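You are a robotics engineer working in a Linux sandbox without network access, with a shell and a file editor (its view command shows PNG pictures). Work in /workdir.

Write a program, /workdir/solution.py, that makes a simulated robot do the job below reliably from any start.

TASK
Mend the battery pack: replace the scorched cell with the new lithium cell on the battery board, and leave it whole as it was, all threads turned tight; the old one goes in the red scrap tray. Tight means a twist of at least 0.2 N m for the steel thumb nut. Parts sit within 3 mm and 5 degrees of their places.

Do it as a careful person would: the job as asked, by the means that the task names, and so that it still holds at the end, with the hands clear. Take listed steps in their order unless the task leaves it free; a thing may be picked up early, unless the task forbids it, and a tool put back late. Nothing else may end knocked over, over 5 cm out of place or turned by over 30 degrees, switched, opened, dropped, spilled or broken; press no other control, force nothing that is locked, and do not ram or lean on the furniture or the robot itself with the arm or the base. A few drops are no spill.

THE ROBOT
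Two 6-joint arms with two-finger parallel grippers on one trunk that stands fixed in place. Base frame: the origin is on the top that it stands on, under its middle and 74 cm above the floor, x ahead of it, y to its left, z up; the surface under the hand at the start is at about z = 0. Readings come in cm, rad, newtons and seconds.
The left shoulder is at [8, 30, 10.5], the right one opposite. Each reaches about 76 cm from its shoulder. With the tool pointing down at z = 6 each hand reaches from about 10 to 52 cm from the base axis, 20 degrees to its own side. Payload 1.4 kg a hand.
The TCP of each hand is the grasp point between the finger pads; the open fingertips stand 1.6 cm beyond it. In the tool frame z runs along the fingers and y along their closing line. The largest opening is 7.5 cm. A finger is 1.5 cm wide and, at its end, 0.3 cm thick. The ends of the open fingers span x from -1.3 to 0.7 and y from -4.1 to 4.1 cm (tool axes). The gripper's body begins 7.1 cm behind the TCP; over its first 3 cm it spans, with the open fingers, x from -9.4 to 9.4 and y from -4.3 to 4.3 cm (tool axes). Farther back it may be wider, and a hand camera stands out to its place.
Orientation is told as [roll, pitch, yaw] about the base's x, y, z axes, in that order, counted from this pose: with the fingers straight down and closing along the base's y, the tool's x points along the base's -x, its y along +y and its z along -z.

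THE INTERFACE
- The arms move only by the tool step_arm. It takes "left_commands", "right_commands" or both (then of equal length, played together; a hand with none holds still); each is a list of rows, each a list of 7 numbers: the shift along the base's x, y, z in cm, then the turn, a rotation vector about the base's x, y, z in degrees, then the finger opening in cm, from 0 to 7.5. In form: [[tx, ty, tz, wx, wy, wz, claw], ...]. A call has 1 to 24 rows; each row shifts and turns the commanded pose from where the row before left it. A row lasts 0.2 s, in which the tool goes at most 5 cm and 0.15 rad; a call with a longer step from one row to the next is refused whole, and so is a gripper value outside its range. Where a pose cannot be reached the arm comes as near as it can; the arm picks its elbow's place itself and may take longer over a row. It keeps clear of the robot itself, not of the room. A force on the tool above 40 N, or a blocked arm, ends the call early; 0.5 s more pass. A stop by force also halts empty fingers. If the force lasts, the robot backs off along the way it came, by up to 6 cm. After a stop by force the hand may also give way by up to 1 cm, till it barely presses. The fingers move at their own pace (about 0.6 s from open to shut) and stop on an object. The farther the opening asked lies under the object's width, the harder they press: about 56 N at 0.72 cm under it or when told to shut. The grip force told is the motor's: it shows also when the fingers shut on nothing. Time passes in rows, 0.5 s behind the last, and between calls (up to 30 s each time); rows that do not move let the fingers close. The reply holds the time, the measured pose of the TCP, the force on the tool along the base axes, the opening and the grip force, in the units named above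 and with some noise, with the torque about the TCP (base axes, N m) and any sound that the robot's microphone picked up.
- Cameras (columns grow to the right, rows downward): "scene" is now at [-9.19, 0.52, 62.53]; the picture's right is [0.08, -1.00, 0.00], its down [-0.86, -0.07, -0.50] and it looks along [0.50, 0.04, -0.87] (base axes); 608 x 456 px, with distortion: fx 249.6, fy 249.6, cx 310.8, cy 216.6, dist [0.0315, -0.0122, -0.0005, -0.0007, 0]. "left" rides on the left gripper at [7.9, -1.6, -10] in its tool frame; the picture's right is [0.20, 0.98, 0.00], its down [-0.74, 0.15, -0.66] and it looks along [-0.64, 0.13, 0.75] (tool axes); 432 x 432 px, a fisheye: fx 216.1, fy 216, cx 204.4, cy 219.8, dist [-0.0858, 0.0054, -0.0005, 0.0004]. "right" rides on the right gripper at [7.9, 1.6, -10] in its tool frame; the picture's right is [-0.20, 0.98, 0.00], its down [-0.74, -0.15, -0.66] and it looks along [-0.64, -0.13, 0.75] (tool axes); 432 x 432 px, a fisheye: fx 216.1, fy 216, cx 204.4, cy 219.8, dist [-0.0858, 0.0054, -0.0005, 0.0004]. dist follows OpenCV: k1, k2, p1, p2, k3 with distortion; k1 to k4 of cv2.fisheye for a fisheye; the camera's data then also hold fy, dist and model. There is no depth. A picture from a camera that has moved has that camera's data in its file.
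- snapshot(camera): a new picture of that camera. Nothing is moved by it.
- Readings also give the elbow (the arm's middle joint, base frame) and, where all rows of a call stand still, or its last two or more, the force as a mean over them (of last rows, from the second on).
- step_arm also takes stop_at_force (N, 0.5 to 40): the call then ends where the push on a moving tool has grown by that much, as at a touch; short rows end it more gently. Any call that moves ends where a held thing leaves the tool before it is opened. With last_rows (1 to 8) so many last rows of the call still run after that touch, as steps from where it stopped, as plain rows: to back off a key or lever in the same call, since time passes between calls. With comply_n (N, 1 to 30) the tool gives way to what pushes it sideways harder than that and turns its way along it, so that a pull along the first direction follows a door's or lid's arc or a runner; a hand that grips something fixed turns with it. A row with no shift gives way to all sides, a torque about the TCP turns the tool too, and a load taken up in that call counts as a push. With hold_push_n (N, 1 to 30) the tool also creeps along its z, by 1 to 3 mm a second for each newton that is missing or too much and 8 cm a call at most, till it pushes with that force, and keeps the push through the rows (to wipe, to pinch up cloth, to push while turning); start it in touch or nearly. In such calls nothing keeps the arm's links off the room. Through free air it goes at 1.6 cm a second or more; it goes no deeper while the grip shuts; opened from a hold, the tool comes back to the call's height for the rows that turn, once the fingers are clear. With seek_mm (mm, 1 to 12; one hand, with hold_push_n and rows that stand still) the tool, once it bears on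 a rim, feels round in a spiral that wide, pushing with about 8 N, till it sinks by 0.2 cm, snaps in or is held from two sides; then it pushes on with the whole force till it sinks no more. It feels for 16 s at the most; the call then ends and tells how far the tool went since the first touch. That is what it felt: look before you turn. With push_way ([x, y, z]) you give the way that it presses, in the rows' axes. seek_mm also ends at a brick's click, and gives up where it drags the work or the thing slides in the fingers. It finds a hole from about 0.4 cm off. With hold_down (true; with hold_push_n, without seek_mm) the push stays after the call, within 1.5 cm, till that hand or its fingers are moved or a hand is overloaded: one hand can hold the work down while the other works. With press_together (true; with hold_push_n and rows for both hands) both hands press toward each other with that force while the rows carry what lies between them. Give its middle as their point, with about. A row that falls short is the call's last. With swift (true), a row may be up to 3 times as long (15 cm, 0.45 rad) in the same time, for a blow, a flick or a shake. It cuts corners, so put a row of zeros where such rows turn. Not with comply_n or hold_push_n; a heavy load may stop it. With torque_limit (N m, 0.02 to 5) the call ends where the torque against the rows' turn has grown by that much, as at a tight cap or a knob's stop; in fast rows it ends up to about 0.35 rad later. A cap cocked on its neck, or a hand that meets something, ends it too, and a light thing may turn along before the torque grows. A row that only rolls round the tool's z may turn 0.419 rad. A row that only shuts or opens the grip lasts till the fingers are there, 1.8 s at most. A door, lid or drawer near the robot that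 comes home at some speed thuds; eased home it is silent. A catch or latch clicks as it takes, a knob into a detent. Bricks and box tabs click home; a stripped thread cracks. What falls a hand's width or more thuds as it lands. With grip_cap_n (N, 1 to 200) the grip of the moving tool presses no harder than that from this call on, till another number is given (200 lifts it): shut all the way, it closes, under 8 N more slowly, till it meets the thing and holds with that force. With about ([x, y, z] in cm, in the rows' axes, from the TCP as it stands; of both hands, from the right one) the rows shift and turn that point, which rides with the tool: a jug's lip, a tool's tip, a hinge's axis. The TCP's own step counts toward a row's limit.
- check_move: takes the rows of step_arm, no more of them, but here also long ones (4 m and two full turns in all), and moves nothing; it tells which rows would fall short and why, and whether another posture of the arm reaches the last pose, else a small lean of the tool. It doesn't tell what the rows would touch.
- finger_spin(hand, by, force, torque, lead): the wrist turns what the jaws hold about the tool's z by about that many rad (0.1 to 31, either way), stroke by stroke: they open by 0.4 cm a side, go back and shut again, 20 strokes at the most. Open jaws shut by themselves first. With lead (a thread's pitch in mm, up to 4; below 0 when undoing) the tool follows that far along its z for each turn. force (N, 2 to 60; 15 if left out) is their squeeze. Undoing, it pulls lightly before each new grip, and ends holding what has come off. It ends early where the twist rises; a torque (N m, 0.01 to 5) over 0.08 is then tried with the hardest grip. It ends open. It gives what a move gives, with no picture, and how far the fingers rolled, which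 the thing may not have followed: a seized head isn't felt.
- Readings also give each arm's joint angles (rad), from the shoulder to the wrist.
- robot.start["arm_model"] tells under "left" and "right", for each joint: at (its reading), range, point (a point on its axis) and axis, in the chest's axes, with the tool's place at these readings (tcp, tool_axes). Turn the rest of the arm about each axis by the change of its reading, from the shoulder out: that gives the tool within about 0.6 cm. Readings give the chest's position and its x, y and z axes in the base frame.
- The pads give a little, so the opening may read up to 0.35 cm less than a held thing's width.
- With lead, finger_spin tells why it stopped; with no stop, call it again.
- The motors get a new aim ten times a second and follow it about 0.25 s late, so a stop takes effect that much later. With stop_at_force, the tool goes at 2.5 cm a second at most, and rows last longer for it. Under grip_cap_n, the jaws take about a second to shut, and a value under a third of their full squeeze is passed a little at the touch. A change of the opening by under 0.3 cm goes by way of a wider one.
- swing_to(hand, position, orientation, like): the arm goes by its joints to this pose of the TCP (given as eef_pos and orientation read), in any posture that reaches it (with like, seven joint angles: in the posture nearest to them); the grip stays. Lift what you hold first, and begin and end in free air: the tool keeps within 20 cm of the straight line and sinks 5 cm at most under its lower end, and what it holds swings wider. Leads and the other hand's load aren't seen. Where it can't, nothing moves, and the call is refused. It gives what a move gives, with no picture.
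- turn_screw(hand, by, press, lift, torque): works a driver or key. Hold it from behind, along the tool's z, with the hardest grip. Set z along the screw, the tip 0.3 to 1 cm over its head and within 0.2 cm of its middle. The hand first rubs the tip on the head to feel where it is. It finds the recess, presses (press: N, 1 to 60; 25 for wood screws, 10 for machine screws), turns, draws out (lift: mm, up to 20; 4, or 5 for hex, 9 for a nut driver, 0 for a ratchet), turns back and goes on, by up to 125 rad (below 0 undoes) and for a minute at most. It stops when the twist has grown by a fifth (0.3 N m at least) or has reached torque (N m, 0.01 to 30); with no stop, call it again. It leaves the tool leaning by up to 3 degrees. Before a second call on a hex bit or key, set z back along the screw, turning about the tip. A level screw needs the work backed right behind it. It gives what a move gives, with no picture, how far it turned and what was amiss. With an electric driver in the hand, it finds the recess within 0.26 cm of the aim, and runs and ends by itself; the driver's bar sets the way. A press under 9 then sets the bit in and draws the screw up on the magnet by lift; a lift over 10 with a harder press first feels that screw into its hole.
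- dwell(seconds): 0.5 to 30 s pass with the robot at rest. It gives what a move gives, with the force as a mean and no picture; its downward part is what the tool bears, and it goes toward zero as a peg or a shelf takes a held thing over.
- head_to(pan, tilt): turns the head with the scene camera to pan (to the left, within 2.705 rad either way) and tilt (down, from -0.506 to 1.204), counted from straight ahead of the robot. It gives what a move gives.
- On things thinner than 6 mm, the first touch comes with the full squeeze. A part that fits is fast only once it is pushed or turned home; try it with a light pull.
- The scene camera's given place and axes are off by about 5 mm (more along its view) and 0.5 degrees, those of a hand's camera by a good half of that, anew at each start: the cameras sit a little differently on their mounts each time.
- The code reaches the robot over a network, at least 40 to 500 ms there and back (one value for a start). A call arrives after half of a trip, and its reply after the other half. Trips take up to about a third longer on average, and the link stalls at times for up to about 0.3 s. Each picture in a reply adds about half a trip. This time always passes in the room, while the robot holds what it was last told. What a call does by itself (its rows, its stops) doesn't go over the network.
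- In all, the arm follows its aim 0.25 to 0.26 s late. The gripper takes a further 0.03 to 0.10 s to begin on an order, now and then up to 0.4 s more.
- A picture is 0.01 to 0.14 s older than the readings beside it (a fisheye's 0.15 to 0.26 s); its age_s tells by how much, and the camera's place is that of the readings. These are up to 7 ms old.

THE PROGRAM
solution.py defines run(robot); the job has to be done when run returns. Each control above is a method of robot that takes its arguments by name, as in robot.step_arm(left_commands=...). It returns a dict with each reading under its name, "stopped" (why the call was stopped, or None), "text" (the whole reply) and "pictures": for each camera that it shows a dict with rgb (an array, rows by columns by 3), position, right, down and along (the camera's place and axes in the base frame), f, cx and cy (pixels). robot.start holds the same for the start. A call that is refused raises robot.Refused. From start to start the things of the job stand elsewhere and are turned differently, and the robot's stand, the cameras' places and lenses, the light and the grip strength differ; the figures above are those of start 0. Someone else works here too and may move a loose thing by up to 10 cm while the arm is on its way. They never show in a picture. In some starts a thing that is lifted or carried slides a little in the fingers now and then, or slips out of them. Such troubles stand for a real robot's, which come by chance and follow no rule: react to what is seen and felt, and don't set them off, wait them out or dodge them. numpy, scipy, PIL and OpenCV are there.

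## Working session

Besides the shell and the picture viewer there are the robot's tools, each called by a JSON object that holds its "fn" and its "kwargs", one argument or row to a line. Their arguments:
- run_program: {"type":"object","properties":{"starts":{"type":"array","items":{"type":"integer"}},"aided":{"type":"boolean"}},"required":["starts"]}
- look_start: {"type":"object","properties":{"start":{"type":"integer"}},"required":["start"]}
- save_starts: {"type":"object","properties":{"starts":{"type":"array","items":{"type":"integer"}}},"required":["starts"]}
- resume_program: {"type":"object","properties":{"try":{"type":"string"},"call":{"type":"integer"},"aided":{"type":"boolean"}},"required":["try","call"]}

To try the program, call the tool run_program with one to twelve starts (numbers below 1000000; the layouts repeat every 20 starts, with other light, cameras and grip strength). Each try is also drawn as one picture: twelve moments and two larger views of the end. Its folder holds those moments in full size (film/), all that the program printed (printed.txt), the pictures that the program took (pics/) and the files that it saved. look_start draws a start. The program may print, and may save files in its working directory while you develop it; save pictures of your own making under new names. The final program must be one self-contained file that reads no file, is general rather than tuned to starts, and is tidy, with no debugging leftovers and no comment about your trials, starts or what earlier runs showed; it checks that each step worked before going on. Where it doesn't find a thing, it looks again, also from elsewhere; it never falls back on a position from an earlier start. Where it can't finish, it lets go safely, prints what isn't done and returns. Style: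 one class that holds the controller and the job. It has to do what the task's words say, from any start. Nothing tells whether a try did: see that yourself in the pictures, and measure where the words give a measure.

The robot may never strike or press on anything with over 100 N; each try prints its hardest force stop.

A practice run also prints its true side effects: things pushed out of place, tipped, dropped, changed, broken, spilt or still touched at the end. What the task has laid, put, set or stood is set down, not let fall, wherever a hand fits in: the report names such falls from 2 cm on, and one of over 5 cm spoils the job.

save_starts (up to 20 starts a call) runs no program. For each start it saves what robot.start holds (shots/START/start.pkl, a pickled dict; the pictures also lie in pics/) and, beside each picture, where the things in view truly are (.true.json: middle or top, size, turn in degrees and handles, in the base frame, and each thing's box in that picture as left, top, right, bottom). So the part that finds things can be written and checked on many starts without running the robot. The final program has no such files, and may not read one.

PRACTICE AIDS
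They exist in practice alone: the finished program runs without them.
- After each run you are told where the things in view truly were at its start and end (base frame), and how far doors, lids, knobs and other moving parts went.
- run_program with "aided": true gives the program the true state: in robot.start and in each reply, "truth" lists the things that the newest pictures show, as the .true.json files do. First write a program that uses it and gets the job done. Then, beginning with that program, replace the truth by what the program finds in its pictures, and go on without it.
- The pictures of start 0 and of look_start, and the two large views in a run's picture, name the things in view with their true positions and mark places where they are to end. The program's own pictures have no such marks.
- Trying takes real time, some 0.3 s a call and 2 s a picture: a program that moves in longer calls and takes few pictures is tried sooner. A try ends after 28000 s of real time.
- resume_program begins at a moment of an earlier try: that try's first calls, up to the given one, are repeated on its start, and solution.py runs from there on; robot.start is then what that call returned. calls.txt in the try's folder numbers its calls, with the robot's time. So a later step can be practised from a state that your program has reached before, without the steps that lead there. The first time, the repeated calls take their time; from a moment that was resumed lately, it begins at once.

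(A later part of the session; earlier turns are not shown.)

{"fn": "run_program", "kwargs": {
  "starts": [144,145,146,147,148,149,150,151,152,153,154,156],
  "aided": false
}}

```text
start 144: the program ran to its end; ended at 1201 s after 706 calls; force stops 0; side effects: none; picture: runs/036_start144/film.png
truly, at the start (base frame, cm): lithium cell middle [32.0, 5.6, 5.5], turned -90.0 degrees; lithium cell middle [32.0, 3.2, 5.5], turned -90.0 degrees; lithium cell middle [28.4, -23.0, 4.3], turned 14.0 degrees; lithium cell middle [32.0, -1.6, 5.5], turned -90.0 degrees; contact bar middle [32.0, 2.0, 9.2], turned -90.0 degrees; steel thumb nut middle [32.0, 8.8, 10.4], turned -90.0 degrees; steel thumb nut middle [32.0, -4.8, 10.4], turned -90.0 degrees; scorched cell middle [32.0, 0.8, 5.5], turned -90.0 degrees; scrap top [33.0, 26.0, 1.4], turned -90.0 degrees; red scrap tray middle [33.0, 26.0, 2.4], turned -90.0 degrees; cell holder middle [32.0, 2.0, 5.8], turned -90.0 degrees; battery board middle [35.0, 2.0, 1.3], turned -90.0 degrees; battery leaflet middle [66.0, 5.0, 13.3], turned -88.0 degrees
truly, at the end (base frame, cm): lithium cell middle [31.5, 5.9, 5.5], turned -89.0 degrees; lithium cell middle [31.5, 3.5, 5.5], turned -90.0 degrees; lithium cell middle [31.5, 1.0, 5.5], turned 85.0 degrees; lithium cell middle [31.6, -1.3, 5.5], turned -90.0 degrees; contact bar middle [31.5, 2.3, 9.2], turned -89.0 degrees; steel thumb nut middle [31.5, 9.0, 10.4], turned 111.0 degrees; steel thumb nut middle [31.6, -4.6, 10.4], turned -4.0 degrees; scorched cell middle [33.0, 25.7, 4.7], turned -14.0 degrees; scrap top [33.0, 26.0, 1.4], turned -90.0 degrees; red scrap tray middle [33.0, 26.0, 2.4], turned -90.0 degrees; cell holder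 middle [31.5, 2.2, 5.8], turned -89.0 degrees; battery board middle [35.0, 2.0, 1.3], turned -90.0 degrees; battery leaflet middle [66.0, 5.0, 13.3], turned -88.0 degrees

start 145: the program ran to its end; ended at 1144 s after 666 calls; force stops 0; side effects: none; picture: runs/036_start145/film.png
truly, at the start (base frame, cm): lithium cell middle [32.0, -4.4, 5.5], turned -90.0 degrees; lithium cell middle [32.0, -6.8, 5.5], turned -90.0 degrees; lithium cell middle [30.4, -36.4, 4.3], turned -90.0 degrees; lithium cell middle [32.0, -11.6, 5.5], turned -90.0 degrees; contact bar middle [32.0, -8.0, 9.2], turned -90.0 degrees; steel thumb nut middle [32.0, -1.2, 10.4], turned -90.0 degrees; steel thumb nut middle [32.0, -14.8, 10.4], turned -90.0 degrees; scorched cell middle [32.0, -9.2, 5.5], turned -90.0 degrees; scrap top [33.0, 16.0, 1.4], turned -90.0 degrees; red scrap tray middle [33.0, 16.0, 2.4], turned -90.0 degrees; battery board middle [35.0, -8.0, 1.3], turned -90.0 degrees; cell holder middle [32.0, -8.0, 5.8], turned -90.0 degrees; battery leaflet middle [65.1, -1.4, 13.3], turned -89.0 degrees; blue t-shirt middle [36.7, 65.7, 3.2], its own corners (two of the hem, then the upper outer ends) [[34.5, 63.1, 0.1], [35.4, 69.4, 0.1], [34.4, 74.7, 0.1], [40.6, 62.2, 0.1]], the middle of its top edge [37.8, 67.7, 5.8], 18% lying open
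truly, at the end (base frame, cm): lithium cell middle [31.4, -4.6, 5.5], turned -93.0 degrees; lithium cell middle [31.3, -7.0, 5.5], turned -93.0 degrees; lithium cell middle [31.2, -9.4, 5.5], turned 14.0 degrees; lithium cell middle [31.1, -11.8, 5.5], turned -94.0 degrees; contact bar middle [31.3, -8.2, 9.2], turned -93.0 degrees; steel thumb nut middle [31.6, -1.4, 10.4], turned -16.0 degrees; steel thumb nut middle [30.9, -15.0, 10.4], turned -80.0 degrees; scorched cell middle [32.8, 15.8, 4.7], turned -29.0 degrees; scrap top [33.0, 16.0, 1.4], turned -90.0 degrees; red scrap tray middle [33.0, 16.0, 2.4], turned -90.0 degrees; battery board middle [35.0, -8.0, 1.3], turned -90.0 degrees; cell holder middle [31.3, -8.2, 5.8], turned -93.0 degrees; battery leaflet middle [65.1, -1.4, 13.3], turned -89.0 degrees; blue t-shirt middle [36.7, 65.7, 3.2], its own corners (two of the hem, then the upper outer ends) [[34.5, 63.1, 0.1], [35.4, 69.4, 0.1], [34.4, 74.7, 0.1], [40.6, 62.2, 0.1]], the middle of its top edge [37.8, 67.7, 5.8], 18% lying open

start 146: the program ran to its end; ended at 1430 s after 715 calls; force stops 0; side effects: none; picture: runs/036_start146/film.png
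truly, at the start (base frame, cm): lithium cell middle [32.0, 5.6, 5.5], turned -90.0 degrees; lithium cell middle [32.0, 3.2, 5.5], turned -90.0 degrees; lithium cell middle [27.7, -15.4, 4.3], turned -80.0 degrees; lithium cell middle [32.0, -1.6, 5.5], turned -90.0 degrees; contact bar middle [32.0, 2.0, 9.2], turned -90.0 degrees; steel thumb nut middle [32.0, 8.8, 10.4], turned -90.0 degrees; steel thumb nut middle [32.0, -4.8, 10.4], turned -90.0 degrees; scorched cell middle [32.0, 0.8, 5.5], turned -90.0 degrees; scrap top [33.0, 26.0, 1.4], turned -90.0 degrees; red scrap tray middle [33.0, 26.0, 2.4], turned -90.0 degrees; cell holder middle [32.0, 2.0, 5.8], turned -90.0 degrees; battery board middle [35.0, 2.0, 1.3], turned -90.0 degrees; battery leaflet middle [65.8, 3.3, 13.3], turned -92.0 degrees
truly, at the end (base frame, cm): lithium cell middle [31.7, 5.5, 5.5], turned -92.0 degrees; lithium cell middle [31.7, 3.1, 5.5], turned -92.0 degrees; lithium cell middle [31.6, 0.7, 5.5], turned -23.0 degrees; lithium cell middle [31.5, -1.7, 5.5], turned -92.0 degrees; contact bar middle [31.7, 2.0, 9.2], turned -91.0 degrees; steel thumb nut middle [31.8, 8.7, 10.4], turned -58.0 degrees; steel thumb nut middle [31.5, -4.9, 10.4], turned -40.0 degrees; scorched cell middle [32.7, 25.8, 4.7], turned -15.0 degrees; scrap top [33.0, 26.0, 1.4], turned -90.0 degrees; red scrap tray middle [33.0, 26.0, 2.4], turned -90.0 degrees; cell holder middle [31.6, 1.9, 5.8], turned -91.0 degrees; battery board middle [35.0, 2.0, 1.3], turned -90.0 degrees; battery leaflet middle [65.8, 3.3, 13.3], turned -92.0 degrees

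start 147: the program ran to its end; ended at 1295 s after 718 calls; force stops 0; side effects: none; picture: runs/036_start147/film.png
truly, at the start (base frame, cm): lithium cell middle [32.0, 0.6, 5.5], turned -90.0 degrees; lithium cell middle [32.0, -1.8, 5.5], turned -90.0 degrees; lithium cell middle [30.6, -30.7, 4.3], turned 12.0 degrees; lithium cell middle [32.0, -6.6, 5.5], turned -90.0 degrees; contact bar middle [32.0, -3.0, 9.2], turned -90.0 degrees; steel thumb nut middle [32.0, 3.8, 10.4], turned -90.0 degrees; steel thumb nut middle [32.0, -9.8, 10.4], turned -90.0 degrees; scorched cell middle [32.0, -4.2, 5.5], turned -90.0 degrees; scrap top [33.0, 21.0, 1.4], turned -90.0 degrees; red scrap tray middle [33.0, 21.0, 2.4], turned -90.0 degrees; battery board middle [35.0, -3.0, 1.3], turned -90.0 degrees; cell holder middle [32.0, -3.0, 5.8], turned -90.0 degrees; battery leaflet middle [65.9, -0.2, 13.3], turned -89.0 degrees; blue t-shirt middle [36.7, 70.7, 3.2], its own corners (two of the hem, then the upper outer ends) [[34.5, 68.1, 0.1], [35.4, 74.4, 0.1], [34.4, 79.7, 0.1], [40.6, 67.2, 0.1]], the middle of its top edge [37.8, 72.7, 5.8], 18% lying open
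truly, at the end (base frame, cm): lithium cell middle [32.1, 0.8, 5.5], turned -95.0 degrees; lithium cell middle [31.9, -1.6, 5.5], turned -95.0 degrees; lithium cell middle [31.7, -4.0, 5.5], turned 93.0 degrees; lithium cell middle [31.4, -6.3, 5.5], turned -95.0 degrees; contact bar middle [31.8, -2.7, 9.2], turned -95.0 degrees; steel thumb nut middle [32.4, 4.0, 10.4], turned -176.0 degrees; steel thumb nut middle [31.1, -9.6, 10.4], turned 53.0 degrees; scorched cell middle [32.4, 20.7, 4.7], turned -14.0 degrees; scrap top [33.0, 21.0, 1.4], turned -90.0 degrees; red scrap tray middle [33.0, 21.0, 2.4], turned -90.0 degrees; battery board middle [35.0, -3.0, 1.3], turned -90.0 degrees; cell holder middle [31.8, -2.8, 5.8], turned -95.0 degrees; battery leaflet middle [65.9, -0.2, 13.3], turned -89.0 degrees

start 148: the program ran to its end; ended at 1413 s after 670 calls; force stops 0; side effects: none; picture: runs/036_start148/film.png
truly, at the start (base frame, cm): lithium cell middle [32.0, -4.4, 5.5], turned -90.0 degrees; lithium cell middle [32.0, -6.8, 5.5], turned -90.0 degrees; lithium cell middle [34.0, 4.3, 4.3], turned -70.0 degrees; lithium cell middle [32.0, -11.6, 5.5], turned -90.0 degrees; contact bar middle [32.0, -8.0, 9.2], turned -90.0 degrees; steel thumb nut middle [32.0, -1.2, 10.4], turned -90.0 degrees; steel thumb nut middle [32.0, -14.8, 10.4], turned -90.0 degrees; scorched cell middle [32.0, -9.2, 5.5], turned -90.0 degrees; scrap top [33.0, 16.0, 1.4], turned -90.0 degrees; red scrap tray middle [33.0, 16.0, 2.4], turned -90.0 degrees; battery board middle [35.0, -8.0, 1.3], turned -90.0 degrees; cell holder middle [32.0, -8.0, 5.8], turned -90.0 degrees; battery leaflet middle [65.8, -7.3, 13.3], turned -91.0 degrees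; blue t-shirt middle [36.7, 65.7, 3.2], its own corners (two of the hem, then the upper outer ends) [[34.5, 63.1, 0.1], [35.4, 69.4, 0.1], [34.4, 74.7, 0.1], [40.6, 62.2, 0.1]], the middle of its top edge [37.8, 67.7, 5.8], 18% lying open
truly, at the end (base frame, cm): lithium cell middle [30.4, -4.1, 5.5], turned -91.0 degrees; lithium cell middle [30.3, -6.5, 5.5], turned -91.0 degrees; lithium cell middle [30.3, -8.9, 5.5], turned -38.0 degrees; lithium cell middle [30.2, -11.3, 5.5], turned -92.0 degrees; contact bar middle [30.4, -7.7, 9.2], turned -92.0 degrees; steel thumb nut middle [30.5, -0.9, 10.4], turned -14.0 degrees; steel thumb nut middle [30.1, -14.5, 10.4], turned 7.0 degrees; scorched cell middle [32.8, 15.7, 4.7], turned -30.0 degrees; scrap top [33.0, 16.0, 1.4], turned -90.0 degrees; red scrap tray middle [33.0, 16.0, 2.4], turned -90.0 degrees; battery board middle [35.0, -8.0, 1.3], turned -90.0 degrees; cell holder middle [30.3, -7.7, 5.8], turned -92.0 degrees; battery leaflet middle [65.8, -7.3, 13.3], turned -91.0 degrees; blue t-shirt middle [36.7, 65.7, 3.2], its own corners (two of the hem, then the upper outer ends) [[34.5, 63.1, 0.1], [35.4, 69.4, 0.1], [34.4, 74.7, 0.1], [40.6, 62.2, 0.1]], the middle of its top edge [37.8, 67.7, 5.8], 18% lying open

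start 149: the program ran to its end; ended at 1316 s after 701 calls; force stops 0; side effects: none; picture: runs/036_start149/film.png
truly, at the start (base frame, cm): lithium cell middle [27.0, 5.6, 5.5], turned -90.0 degrees; lithium cell middle [27.0, 3.2, 5.5], turned -90.0 degrees; lithium cell middle [17.1, -17.5, 4.3], turned -125.0 degrees; lithium cell middle [27.0, -1.6, 5.5], turned -90.0 degrees; contact bar middle [27.0, 2.0, 9.2], turned -90.0 degrees; steel thumb nut middle [27.0, 8.8, 10.4], turned -90.0 degrees; steel thumb nut middle [27.0, -4.8, 10.4], turned -90.0 degrees; scorched cell middle [27.0, 0.8, 5.5], turned -90.0 degrees; scrap top [28.0, 26.0, 1.4], turned -90.0 degrees; red scrap tray middle [28.0, 26.0, 2.4], turned -90.0 degrees; battery leaflet middle [60.1, 6.4, 13.3], turned -88.0 degrees; battery board middle [30.0, 2.0, 1.3], turned -90.0 degrees; cell holder middle [27.0, 2.0, 5.8], turned -90.0 degrees
truly, at the end (base frame, cm): lithium cell middle [26.9, 5.7, 5.5], turned -91.0 degrees; lithium cell middle [26.9, 3.3, 5.5], turned -91.0 degrees; lithium cell middle [26.9, 0.8, 5.5], turned -74.0 degrees; lithium cell middle [26.8, -1.5, 5.5], turned -91.0 degrees; contact bar middle [26.9, 2.1, 9.2], turned -90.0 degrees; steel thumb nut middle [26.9, 8.8, 10.4], turned -40.0 degrees; steel thumb nut middle [26.8, -4.8, 10.4], turned -69.0 degrees; scorched cell middle [27.4, 25.8, 4.7], turned -15.0 degrees; scrap top [28.0, 26.0, 1.4], turned -90.0 degrees; red scrap tray middle [28.0, 26.0, 2.4], turned -90.0 degrees; battery leaflet middle [60.1, 6.4, 13.3], turned -88.0 degrees; battery board middle [30.0, 2.0, 1.3], turned -90.0 degrees; cell holder middle [26.9, 2.0, 5.8], turned -90.0 degrees

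start 150: the program ran to its end; ended at 1136 s after 620 calls; force stops 0; side effects: none; picture: runs/036_start150/film.png
truly, at the start (base frame, cm): lithium cell middle [32.0, 0.6, 5.5], turned -90.0 degrees; lithium cell middle [32.0, -1.8, 5.5], turned -90.0 degrees; lithium cell middle [25.6, -17.1, 4.3], turned 121.0 degrees; lithium cell middle [32.0, -6.6, 5.5], turned -90.0 degrees; contact bar middle [32.0, -3.0, 9.2], turned -90.0 degrees; steel thumb nut middle [32.0, 3.8, 10.4], turned -90.0 degrees; steel thumb nut middle [32.0, -9.8, 10.4], turned -90.0 degrees; scorched cell middle [32.0, -4.2, 5.5], turned -90.0 degrees; scrap top [33.0, 21.0, 1.4], turned -90.0 degrees; red scrap tray middle [33.0, 21.0, 2.4], turned -90.0 degrees; battery board middle [35.0, -3.0, 1.3], turned -90.0 degrees; cell holder middle [32.0, -3.0, 5.8], turned -90.0 degrees; battery leaflet middle [65.1, -3.8, 13.3], turned -88.0 degrees; blue t-shirt middle [36.7, 70.7, 3.2], its own corners (two of the hem, then the upper outer ends) [[34.5, 68.1, 0.1], [35.4, 74.4, 0.1], [34.4, 79.7, 0.1], [40.6, 67.2, 0.1]], the middle of its top edge [37.8, 72.7, 5.8], 18% lying open
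truly, at the end (base frame, cm): lithium cell middle [31.1, 0.4, 5.5], turned -89.0 degrees; lithium cell middle [31.2, -2.0, 5.5], turned -89.0 degrees; lithium cell middle [31.3, -4.4, 5.5], turned 177.0 degrees; lithium cell middle [31.4, -6.8, 5.5], turned -89.0 degrees; contact bar middle [31.3, -3.1, 9.2], turned -88.0 degrees; steel thumb nut middle [31.0, 3.6, 10.4], turned -119.0 degrees; steel thumb nut middle [31.5, -10.0, 10.4], turned -60.0 degrees; scorched cell middle [32.6, 20.9, 4.7], turned -14.0 degrees; scrap top [33.0, 21.0, 1.4], turned -90.0 degrees; red scrap tray middle [33.0, 21.0, 2.4], turned -90.0 degrees; battery board middle [35.0, -3.0, 1.3], turned -90.0 degrees; cell holder middle [31.3, -3.2, 5.8], turned -88.0 degrees; battery leaflet middle [65.1, -3.8, 13.3], turned -88.0 degrees; blue t-shirt middle [36.7, 70.7, 3.2], its own corners (two of the hem, then the upper outer ends) [[34.5, 68.1, 0.1], [35.4, 74.4, 0.1], [34.4, 79.7, 0.1], [40.6, 67.2, 0.1]], the middle of its top edge [37.8, 72.7, 5.8], 18% lying open

start 151: the program ran to its end; ended at 1225 s after 660 calls; force stops 0; side effects: none; picture: runs/036_start151/film.png
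truly, at the start (base frame, cm): lithium cell middle [27.0, -9.4, 5.5], turned -90.0 degrees; lithium cell middle [27.0, -11.8, 5.5], turned -90.0 degrees; lithium cell middle [22.9, -32.7, 4.3], turned 142.0 degrees; lithium cell middle [27.0, -16.6, 5.5], turned -90.0 degrees; contact bar middle [27.0, -13.0, 9.2], turned -90.0 degrees; steel thumb nut middle [27.0, -6.2, 10.4], turned -90.0 degrees; steel thumb nut middle [27.0, -19.8, 10.4], turned -90.0 degrees; scorched cell middle [27.0, -14.2, 5.5], turned -90.0 degrees; scrap top [29.5, 3.3, 1.4], turned -11.0 degrees; battery board middle [30.0, -13.0, 1.3], turned -90.0 degrees; cell holder middle [27.0, -13.0, 5.8], turned -90.0 degrees; battery leaflet middle [61.1, -14.8, 13.3], turned -89.0 degrees; red scrap tray middle [29.5, 3.3, 2.4], turned -11.0 degrees; blue t-shirt middle [31.7, 60.7, 3.2], its own corners (two of the hem, then the upper outer ends) [[29.5, 58.1, 0.1], [30.4, 64.4, 0.1], [29.4, 69.7, 0.1], [35.6, 57.2, 0.1]], the middle of its top edge [32.8, 62.7, 5.8], 18% lying open
truly, at the end (base frame, cm): lithium cell middle [27.1, -9.2, 5.5], turned -94.0 degrees; lithium cell middle [26.9, -11.6, 5.5], turned -94.0 degrees; lithium cell middle [26.8, -14.0, 5.5], turned -101.0 degrees; lithium cell middle [26.6, -16.4, 5.5], turned -94.0 degrees; contact bar middle [26.9, -12.8, 9.2], turned -94.0 degrees; steel thumb nut middle [27.3, -6.0, 10.4], turned -58.0 degrees; steel thumb nut middle [26.4, -19.6, 10.4], turned 10.0 degrees; scorched cell middle [29.1, 2.9, 4.7], turned -135.0 degrees; scrap top [29.5, 3.3, 1.4], turned -11.0 degrees; battery board middle [30.0, -13.0, 1.3], turned -90.0 degrees; cell holder middle [26.9, -12.8, 5.8], turned -94.0 degrees; battery leaflet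 middle [61.1, -14.8, 13.3], turned -89.0 degrees; red scrap tray middle [29.5, 3.3, 2.4], turned -11.0 degrees; blue t-shirt middle [31.7, 60.7, 3.2], its own corners (two of the hem, then the upper outer ends) [[29.5, 58.1, 0.1], [30.4, 64.4, 0.1], [29.4, 69.7, 0.1], [35.6, 57.2, 0.1]], the middle of its top edge [32.8, 62.7, 5.8], 18% lying open

start 152: the program ran to its end; ended at 1232 s after 686 calls; force stops 0; side effects: none; picture: runs/036_start152/film.png
truly, at the start (base frame, cm): lithium cell middle [32.0, -4.4, 5.5], turned -90.0 degrees; lithium cell middle [32.0, -6.8, 5.5], turned -90.0 degrees; lithium cell middle [40.1, -9.4, 4.3], turned 145.0 degrees; lithium cell middle [32.0, -11.6, 5.5], turned -90.0 degrees; contact bar middle [32.0, -8.0, 9.2], turned -90.0 degrees; steel thumb nut middle [32.0, -1.2, 10.4], turned -90.0 degrees; steel thumb nut middle [32.0, -14.8, 10.4], turned -90.0 degrees; scorched cell middle [32.0, -9.2, 5.5], turned -90.0 degrees; scrap top [33.0, 16.0, 1.4], turned -90.0 degrees; red scrap tray middle [33.0, 16.0, 2.4], turned -90.0 degrees; battery board middle [35.0, -8.0, 1.3], turned -90.0 degrees; cell holder middle [32.0, -8.0, 5.8], turned -90.0 degrees; battery leaflet middle [65.4, -5.0, 13.3], turned -92.0 degrees; blue t-shirt middle [36.7, 65.7, 3.2], its own corners (two of the hem, then the upper outer ends) [[34.5, 63.1, 0.1], [35.4, 69.4, 0.1], [34.4, 74.7, 0.1], [40.6, 62.2, 0.1]], the middle of its top edge [37.8, 67.7, 5.8], 18% lying open
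truly, at the end (base frame, cm): lithium cell middle [31.9, -4.4, 5.5], turned -94.0 degrees; lithium cell middle [31.8, -6.8, 5.5], turned -94.0 degrees; lithium cell middle [31.6, -9.2, 5.5], turned 158.0 degrees; lithium cell middle [31.5, -11.6, 5.5], turned -94.0 degrees; contact bar middle [31.7, -8.0, 9.2], turned -94.0 degrees; steel thumb nut middle [32.1, -1.2, 10.4], turned -49.0 degrees; steel thumb nut middle [31.3, -14.8, 10.4], turned -68.0 degrees; scorched cell middle [32.6, 16.0, 4.7], turned -29.0 degrees; scrap top [33.0, 16.0, 1.4], turned -90.0 degrees; red scrap tray middle [33.0, 16.0, 2.4], turned -90.0 degrees; battery board middle [35.0, -8.0, 1.3], turned -90.0 degrees; cell holder middle [31.7, -8.0, 5.8], turned -94.0 degrees; battery leaflet middle [65.4, -5.0, 13.3], turned -92.0 degrees; blue t-shirt middle [36.7, 65.7, 3.2], its own corners (two of the hem, then the upper outer ends) [[34.5, 63.1, 0.1], [35.4, 69.4, 0.1], [34.4, 74.7, 0.1], [40.6, 62.2, 0.1]], the middle of its top edge [37.8, 67.7, 5.8], 18% lying open

start 153: the program ran to its end; ended at 1631 s after 731 calls; force stops 0; side effects: none; picture: runs/036_start153/film.png
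truly, at the start (base frame, cm): lithium cell middle [27.0, -4.4, 5.5], turned -90.0 degrees; lithium cell middle [27.0, -6.8, 5.5], turned -90.0 degrees; lithium cell middle [18.1, -8.7, 4.3], turned 128.0 degrees; lithium cell middle [27.0, -11.6, 5.5], turned -90.0 degrees; contact bar middle [27.0, -8.0, 9.2], turned -90.0 degrees; steel thumb nut middle [27.0, -1.2, 10.4], turned -90.0 degrees; steel thumb nut middle [27.0, -14.8, 10.4], turned -90.0 degrees; scorched cell middle [27.0, -9.2, 5.5], turned -90.0 degrees; scrap top [28.0, 16.0, 1.4], turned -90.0 degrees; red scrap tray middle [28.0, 16.0, 2.4], turned -90.0 degrees; battery board middle [30.0, -8.0, 1.3], turned -90.0 degrees; cell holder middle [27.0, -8.0, 5.8], turned -90.0 degrees; battery leaflet middle [60.8, -5.5, 13.3], turned -88.0 degrees; blue t-shirt middle [31.7, 65.7, 3.2], its own corners (two of the hem, then the upper outer ends) [[29.5, 63.1, 0.1], [30.4, 69.4, 0.1], [29.4, 74.7, 0.1], [35.6, 62.2, 0.1]], the middle of its top edge [32.8, 67.7, 5.8], 18% lying open
truly, at the end (base frame, cm): lithium cell middle [26.3, -4.5, 5.5], turned -90.0 degrees; lithium cell middle [26.2, -6.9, 5.5], turned -91.0 degrees; lithium cell middle [26.2, -9.3, 5.5], turned 156.0 degrees; lithium cell middle [26.2, -11.7, 5.5], turned -91.0 degrees; contact bar middle [26.2, -8.0, 9.2], turned -91.0 degrees; steel thumb nut middle [26.4, -1.3, 10.4], turned -55.0 degrees; steel thumb nut middle [26.1, -14.9, 10.4], turned -36.0 degrees; scorched cell middle [27.8, 15.8, 4.7], turned -30.0 degrees; scrap top [28.0, 16.0, 1.4], turned -90.0 degrees; red scrap tray middle [28.0, 16.0, 2.4], turned -90.0 degrees; battery board middle [30.0, -8.0, 1.3], turned -90.0 degrees; cell holder middle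 [26.2, -8.1, 5.8], turned -91.0 degrees; battery leaflet middle [60.8, -5.5, 13.3], turned -88.0 degrees; blue t-shirt middle [31.7, 65.7, 3.2], its own corners (two of the hem, then the upper outer ends) [[29.5, 63.1, 0.1], [30.4, 69.4, 0.1], [29.4, 74.7, 0.1], [35.6, 62.2, 0.1]], the middle of its top edge [32.8, 67.7, 5.8], 18% lying open

start 154: the program ran to its end; ended at 1224 s after 711 calls; force stops 0; side effects: none; picture: runs/036_start154/film.png
truly, at the start (base frame, cm): lithium cell middle [32.0, -4.4, 5.5], turned -90.0 degrees; lithium cell middle [32.0, -6.8, 5.5], turned -90.0 degrees; lithium cell middle [39.7, -13.9, 4.3], turned -164.0 degrees; lithium cell middle [32.0, -11.6, 5.5], turned -90.0 degrees; contact bar middle [32.0, -8.0, 9.2], turned -90.0 degrees; steel thumb nut middle [32.0, -1.2, 10.4], turned -90.0 degrees; steel thumb nut middle [32.0, -14.8, 10.4], turned -90.0 degrees; scorched cell middle [32.0, -9.2, 5.5], turned -90.0 degrees; scrap top [33.0, 16.0, 1.4], turned -90.0 degrees; red scrap tray middle [33.0, 16.0, 2.4], turned -90.0 degrees; battery board middle [35.0, -8.0, 1.3], turned -90.0 degrees; cell holder middle [32.0, -8.0, 5.8], turned -90.0 degrees; battery leaflet middle [66.4, -6.6, 13.3], turned -89.0 degrees; blue t-shirt middle [36.7, 65.7, 3.2], its own corners (two of the hem, then the upper outer ends) [[34.5, 63.1, 0.1], [35.4, 69.4, 0.1], [34.4, 74.7, 0.1], [40.6, 62.2, 0.1]], the middle of its top edge [37.8, 67.7, 5.8], 18% lying open
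truly, at the end (base frame, cm): lithium cell middle [31.3, -4.5, 5.5], turned -90.0 degrees; lithium cell middle [31.2, -7.0, 5.5], turned -92.0 degrees; lithium cell middle [31.2, -9.4, 5.5], turned -166.0 degrees; lithium cell middle [31.1, -11.8, 5.5], turned -91.0 degrees; contact bar middle [31.2, -8.2, 9.2], turned -91.0 degrees; steel thumb nut middle [31.4, -1.4, 10.4], turned -23.0 degrees; steel thumb nut middle [31.1, -15.0, 10.4], turned -72.0 degrees; scorched cell middle [32.9, 15.9, 4.7], turned -30.0 degrees; scrap top [33.0, 16.0, 1.4], turned -90.0 degrees; red scrap tray middle [33.0, 16.0, 2.4], turned -90.0 degrees; battery board middle [35.0, -8.0, 1.3], turned -90.0 degrees; cell holder middle [31.2, -8.2, 5.8], turned -91.0 degrees; battery leaflet middle [66.4, -6.6, 13.3], turned -89.0 degrees; blue t-shirt middle [36.7, 65.7, 3.2], its own corners (two of the hem, then the upper outer ends) [[34.5, 63.1, 0.1], [35.4, 69.4, 0.1], [34.4, 74.7, 0.1], [40.6, 62.2, 0.1]], the middle of its top edge [37.8, 67.7, 5.8], 18% lying open

start 156: the program ran to its end; ended at 1272 s after 685 calls; force stops 0; side effects: none; picture: runs/036_start156/film.png
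truly, at the start (base frame, cm): lithium cell middle [27.0, -9.4, 5.5], turned -90.0 degrees; lithium cell middle [27.0, -11.8, 5.5], turned -90.0 degrees; lithium cell middle [26.7, -27.9, 4.3], turned 100.0 degrees; lithium cell middle [27.0, -16.6, 5.5], turned -90.0 degrees; contact bar middle [27.0, -13.0, 9.2], turned -90.0 degrees; steel thumb nut middle [27.0, -6.2, 10.4], turned -90.0 degrees; steel thumb nut middle [27.0, -19.8, 10.4], turned -90.0 degrees; scorched cell middle [27.0, -14.2, 5.5], turned -90.0 degrees; scrap top [28.0, 11.0, 1.4], turned -90.0 degrees; battery board middle [30.0, -13.0, 1.3], turned -90.0 degrees; cell holder middle [27.0, -13.0, 5.8], turned -90.0 degrees; red scrap tray middle [28.0, 11.0, 2.4], turned -90.0 degrees; battery leaflet middle [60.5, -8.9, 13.3], turned -93.0 degrees; blue t-shirt middle [31.7, 60.7, 3.2], its own corners (two of the hem, then the upper outer ends) [[29.5, 58.1, 0.1], [30.4, 64.4, 0.1], [29.4, 69.7, 0.1], [35.6, 57.2, 0.1]], the middle of its top edge [32.8, 62.7, 5.8], 18% lying open
truly, at the end (base frame, cm): lithium cell middle [26.0, -9.4, 5.5], turned -88.0 degrees; lithium cell middle [26.1, -11.8, 5.5], turned -88.0 degrees; lithium cell middle [26.2, -14.2, 5.5], turned -172.0 degrees; lithium cell middle [26.3, -16.6, 5.5], turned -86.0 degrees; contact bar middle [26.2, -13.0, 9.2], turned -88.0 degrees; steel thumb nut middle [25.9, -6.2, 10.4], turned 101.0 degrees; steel thumb nut middle [26.5, -19.8, 10.4], turned 40.0 degrees; scorched cell middle [27.7, 10.6, 4.7], turned -135.0 degrees; scrap top [28.0, 11.0, 1.4], turned -90.0 degrees; battery board middle [30.0, -13.0, 1.3], turned -90.0 degrees; cell holder middle [26.2, -13.0, 5.8], turned -88.0 degrees; red scrap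 tray middle [28.0, 11.0, 2.4], turned -90.0 degrees; battery leaflet middle [60.5, -8.9, 13.3], turned -93.0 degrees; blue t-shirt middle [31.7, 60.7, 3.2], its own corners (two of the hem, then the upper outer ends) [[29.5, 58.1, 0.1], [30.4, 64.4, 0.1], [29.4, 69.7, 0.1], [35.6, 57.2, 0.1]], the middle of its top edge [32.8, 62.7, 5.8], 18% lying open
```

```bash
cd /workdir; for d in runs/036_start*; do echo "$d printed=$(wc -c < $d/printed.txt) scenes: $(ls $d/pics | grep scene.png | tr '\n' ' ') n=$(ls $d/pics/*.png | wc -l)"; done; ls runs/036_start148; grep -n "pack_place" solution.py
```

```text
runs/036_start144 printed=0 scenes: 000_scene.png 001_scene.png 002_scene.png 013_scene.png 590_scene.png 591_scene.png  n=119
runs/036_start145 printed=0 scenes: 000_scene.png 001_scene.png 002_scene.png 013_scene.png  n=111
runs/036_start146 printed=0 scenes: 000_scene.png 001_scene.png 002_scene.png 014_scene.png  n=117
runs/036_start147 printed=0 scenes: 000_scene.png 001_scene.png 002_scene.png 013_scene.png  n=122
runs/036_start148 printed=0 scenes: 000_scene.png 001_scene.png 002_scene.png 014_scene.png  n=116
runs/036_start149 printed=0 scenes: 000_scene.png 001_scene.png 002_scene.png 013_scene.png 590_scene.png 591_scene.png  n=121
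runs/036_start150 printed=0 scenes: 000_scene.png 001_scene.png 002_scene.png 013_scene.png  n=117
runs/036_start151 printed=0 scenes: 000_scene.png 001_scene.png 002_scene.png 014_scene.png  n=114
runs/036_start152 printed=0 scenes: 000_scene.png 001_scene.png 002_scene.png 013_scene.png  n=118
runs/036_start153 printed=0 scenes: 000_scene.png 001_scene.png 002_scene.png 014_scene.png 025_scene.png 155_scene.png 156_scene.png 405_scene.png 406_scene.png 444_scene.png 445_scene.png  n=137
runs/036_start154 printed=0 scenes: 000_scene.png 001_scene.png 002_scene.png 013_scene.png 394_scene.png 395_scene.png  n=124
runs/036_start156 printed=0 scenes: 000_scene.png 001_scene.png 002_scene.png 014_scene.png 563_scene.png 564_scene.png  n=121
calls.txt
film
film.png
pics
printed.txt
solution.py
377:        self.pack = self.pack_place = np.eye(4)
1667:        drift = np.clip(.7 * (apply(self.pack_place, nut.place[:3, 3]) - p), -.6, .6) * [1, 1, 0]
1779:        self.pack_place = self.pack
```

View /workdir/runs/036_start148/film.png

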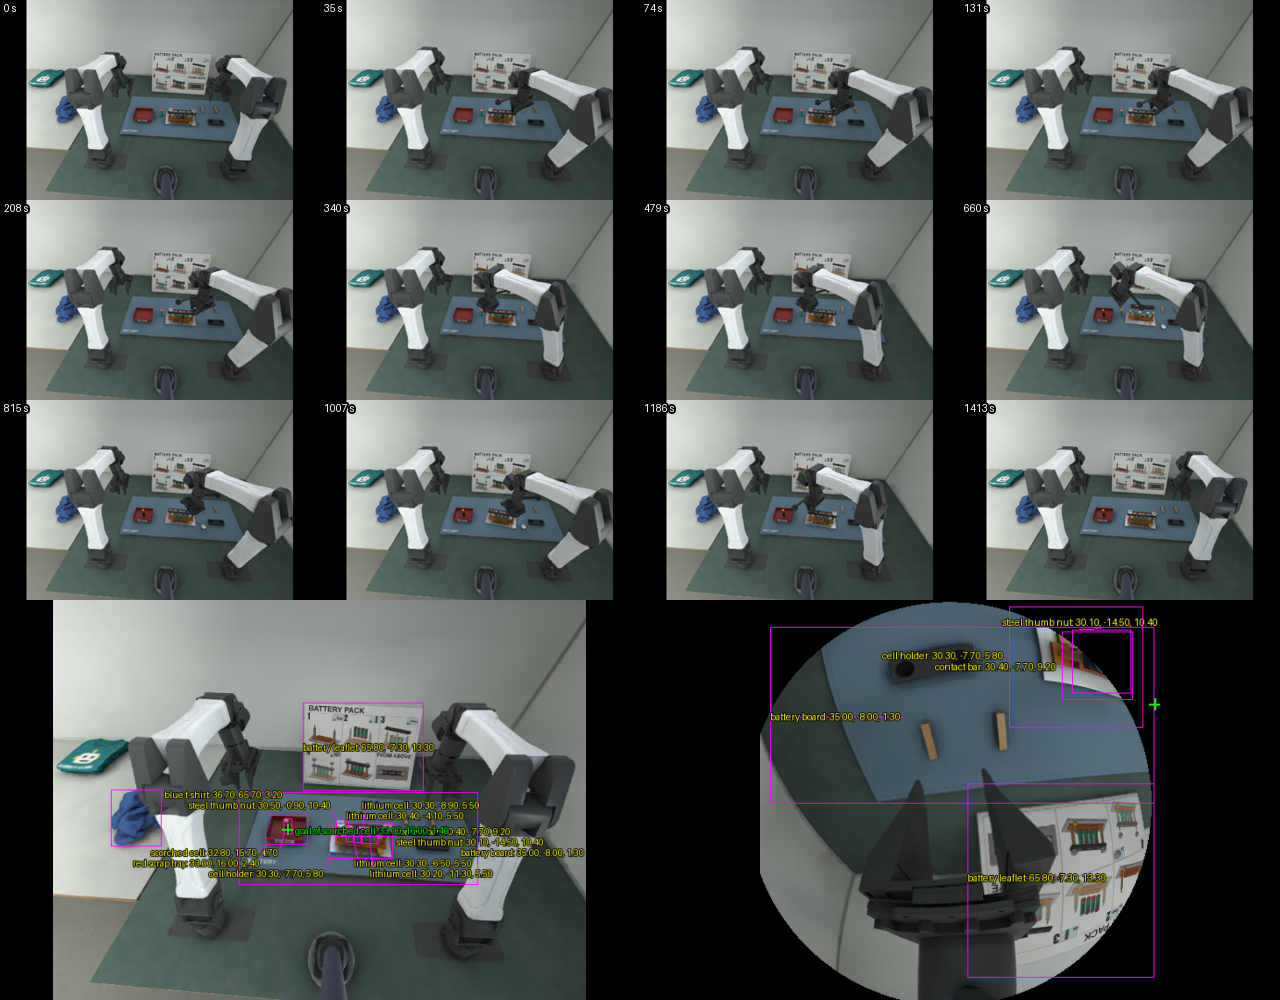

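```bash
cd /workdir; cat dev/mp.py; ls runs/036_start144/pics | grep png | awk -F_ '$1>560 && $1<640' | tr '\n' ' '; echo; ls runs/036_start149/pics | grep png | awk -F_ '$1>560 && $1<640' | tr '\n' ' '; echo; ls runs/036_start156/pics | grep png | awk -F_ '$1>530 && $1<610' | tr '\n' ' '; echo; ls runs/036_start154/pics | grep png | awk -F_ '$1>360 && $1<440' | tr '\n' ' '; echo; ls runs/036_start153/pics | grep png | tr '\n' ' '; sed -n 578,596p runs/036_start144/calls.txt | cut -c1-220
```

```text
import sys,glob,cv2,numpy as np,os
run,cols,size=sys.argv[1],int(sys.argv[2]),int(sys.argv[3]); ims=[]
for rng in sys.argv[4:]:
    a,b=map(int,rng.split('-'))
    for f in sorted(glob.glob('/workdir/runs/%s/pics/*.png'%run)):
        n=int(os.path.basename(f)[:3])
        if a<=n<=b:
            im=cv2.imread(f)
            im=im[60:360,170:470] if 'scene' in f else im[::-1,::-1][40:400,36:396]
            im=cv2.resize((255*(im/255.)**.75).astype(np.uint8),(size,size),interpolation=cv2.INTER_AREA); cv2.putText(im,os.path.basename(f)[:-4],(3,14),0,.5,(0,255,255),1); ims.append(im)
while len(ims)%cols: ims.append(np.zeros_like(ims[0]))
cv2.imwrite('/workdir/v/m.png',np.vstack([np.hstack(ims[i:i+cols]) for i in range(0,len(ims),cols)])); print(len(ims))
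562_right.png 570_right.png 585_left.png 587_left.png 590_scene.png 591_scene.png 594_left.png 597_left.png 601_left.png 603_left.png 607_left.png 610_left.png 614_left.png 616_left.png 629_left.png 
569_right.png 585_left.png 587_left.png 590_scene.png 591_scene.png 594_left.png 597_left.png 601_left.png 603_left.png 610_left.png 613_left.png 615_left.png 617_left.png 630_left.png 
534_right.png 543_right.png 557_right.png 560_right.png 563_scene.png 564_scene.png 567_right.png 571_left.png 576_right.png 578_right.png 581_right.png 584_right.png 587_right.png 589_right.png 592_right.png 
362_right.png 366_right.png 370_right.png 372_right.png 374_right.png 383_right.png 388_right.png 390_right.png 394_scene.png 395_scene.png 398_right.png 401_right.png 406_right.png 408_right.png 411_right.png 414_right.png 417_right.png 419_right.png 422_right.png 425_right.png 433_right.png 437_right.png 439_right.png 
000_left.png 000_right.png 000_scene.png 001_scene.png 002_scene.png 006_left.png 011_right.png 014_scene.png 018_right.png 022_right.png 025_scene.png 027_right.png 030_right.png 040_right.png 051_right.png 059_right.png 069_right.png 078_right.png 087_right.png 097_right.png 107_right.png 115_right.png 125_right.png 136_right.png 141_right.png 144_right.png 146_right.png 155_scene.png 156_scene.png 159_right.png 162_right.png 165_right.png 167_right.png 176_right.png 186_right.png 194_right.png 205_right.png 212_right.png 224_right.png 234_right.png 238_right.png 247_right.png 259_right.png 267_right.png 275_right.png 283_right.png 285_right.png 287_right.png 291_right.png 295_right.png 299_right.png 301_right.png 304_right.png 306_right.png 308_right.png 312_right.png 316_right.png 321_left.png 323_left.png 329_left.png 332_left.png 336_left.png 339_left.png 341_left.png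 345_left.png 351_right.png 353_right.png 356_right.png 359_right.png 363_right.png 366_right.png 368_right.png 370_right.png 379_right.png 384_right.png 386_right.png 393_right.png 396_right.png 405_scene.png 406_scene.png 409_right.png 412_right.png 416_right.png 423_right.png 426_right.png 431_right.png 433_right.png 436_right.png 444_scene.png 445_scene.png 448_right.png 451_right.png 455_right.png 458_right.png 461_right.png 464_right.png 467_right.png 469_right.png 483_right.png 489_right.png 491_right.png 496_right.png 499_right.png 502_right.png 504_right.png 518_right.png 527_right.png 537_right.png 549_right.png 552_right.png 560_right.png 571_right.png 578_right.png 587_right.png 596_right.png 603_right.png 611_right.png 614_right.png 623_right.png 636_right.png 638_right.png 642_right.png 645_right.png 647_right.png 649_right.png 666_right.png 677_right.png 688_right.png 700_right.png 711_right.png 722_right.png 735_right.png 744_right.png 754_right.png 764_right.png 775_right.png 782_right.png 578 963.6 s step_arm
579 964.6 s step_arm
580 965.6 s step_arm
581 966.6 s step_arm
582 967.8 s step_arm
583 975.0 s step_arm
584 975.8 s step_arm
585 976.6 s step_arm
586 977.4 s step_arm
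587 982.9 s step_arm
588 984.1 s step_arm
589 984.2 s snapshot
590 985.5 s step_arm
591 986.6 s step_arm
592 987.9 s step_arm
593 993.4 s step_arm
594 994.4 s step_arm
595 995.2 s step_arm
596 996.5 s step_arm
```

```bash
cd /workdir; python3 dev/mp.py 036_start144 6 240 585-603; cp v/m.png v/a.png; python3 dev/mp.py 036_start149 6 240 585-597; cp v/m.png v/b.png; python3 dev/mp.py 036_start156 6 240 557-571; cp v/m.png v/c.png; python3 dev/mp.py 036_start154 6 240 383-398; cp v/m.png v/d.png; python3 - <<'E'
import cv2,numpy as np
ims=[cv2.imread(f'/workdir/v/{c}.png')[:240] for c in 'abcd']
cv2.imwrite('/workdir/v/m.png',np.vstack(ims))
E
```

```text
12
6
6
6
```

View /workdir/v/m.png

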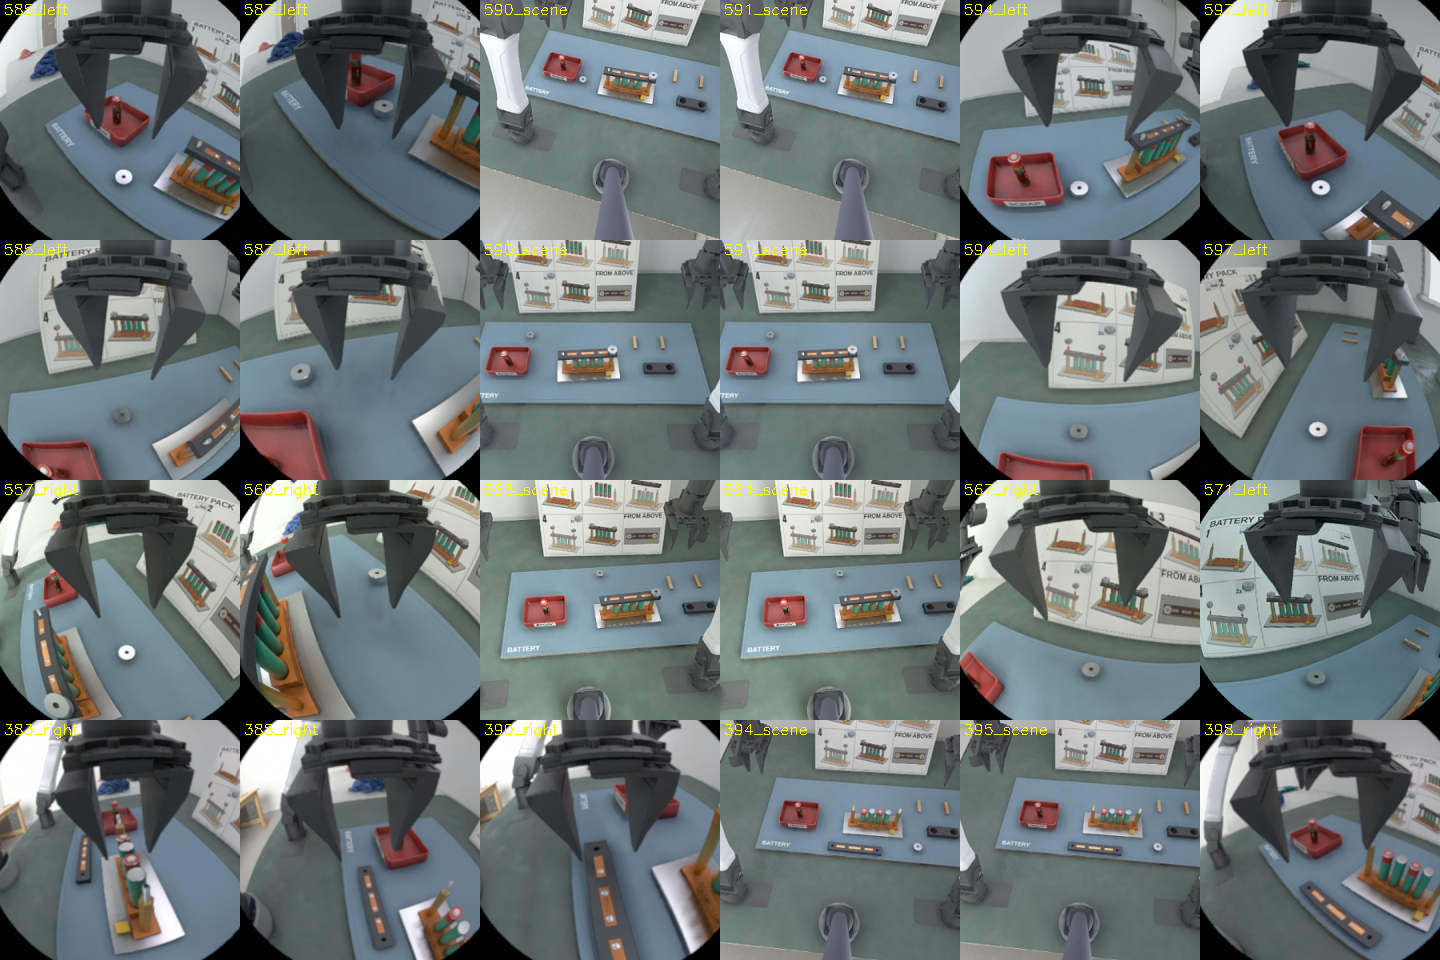

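```bash
cd /workdir; python3 dev/mp.py 036_start153 7 205 14-27 141-167 384-451
```

```text
35
```

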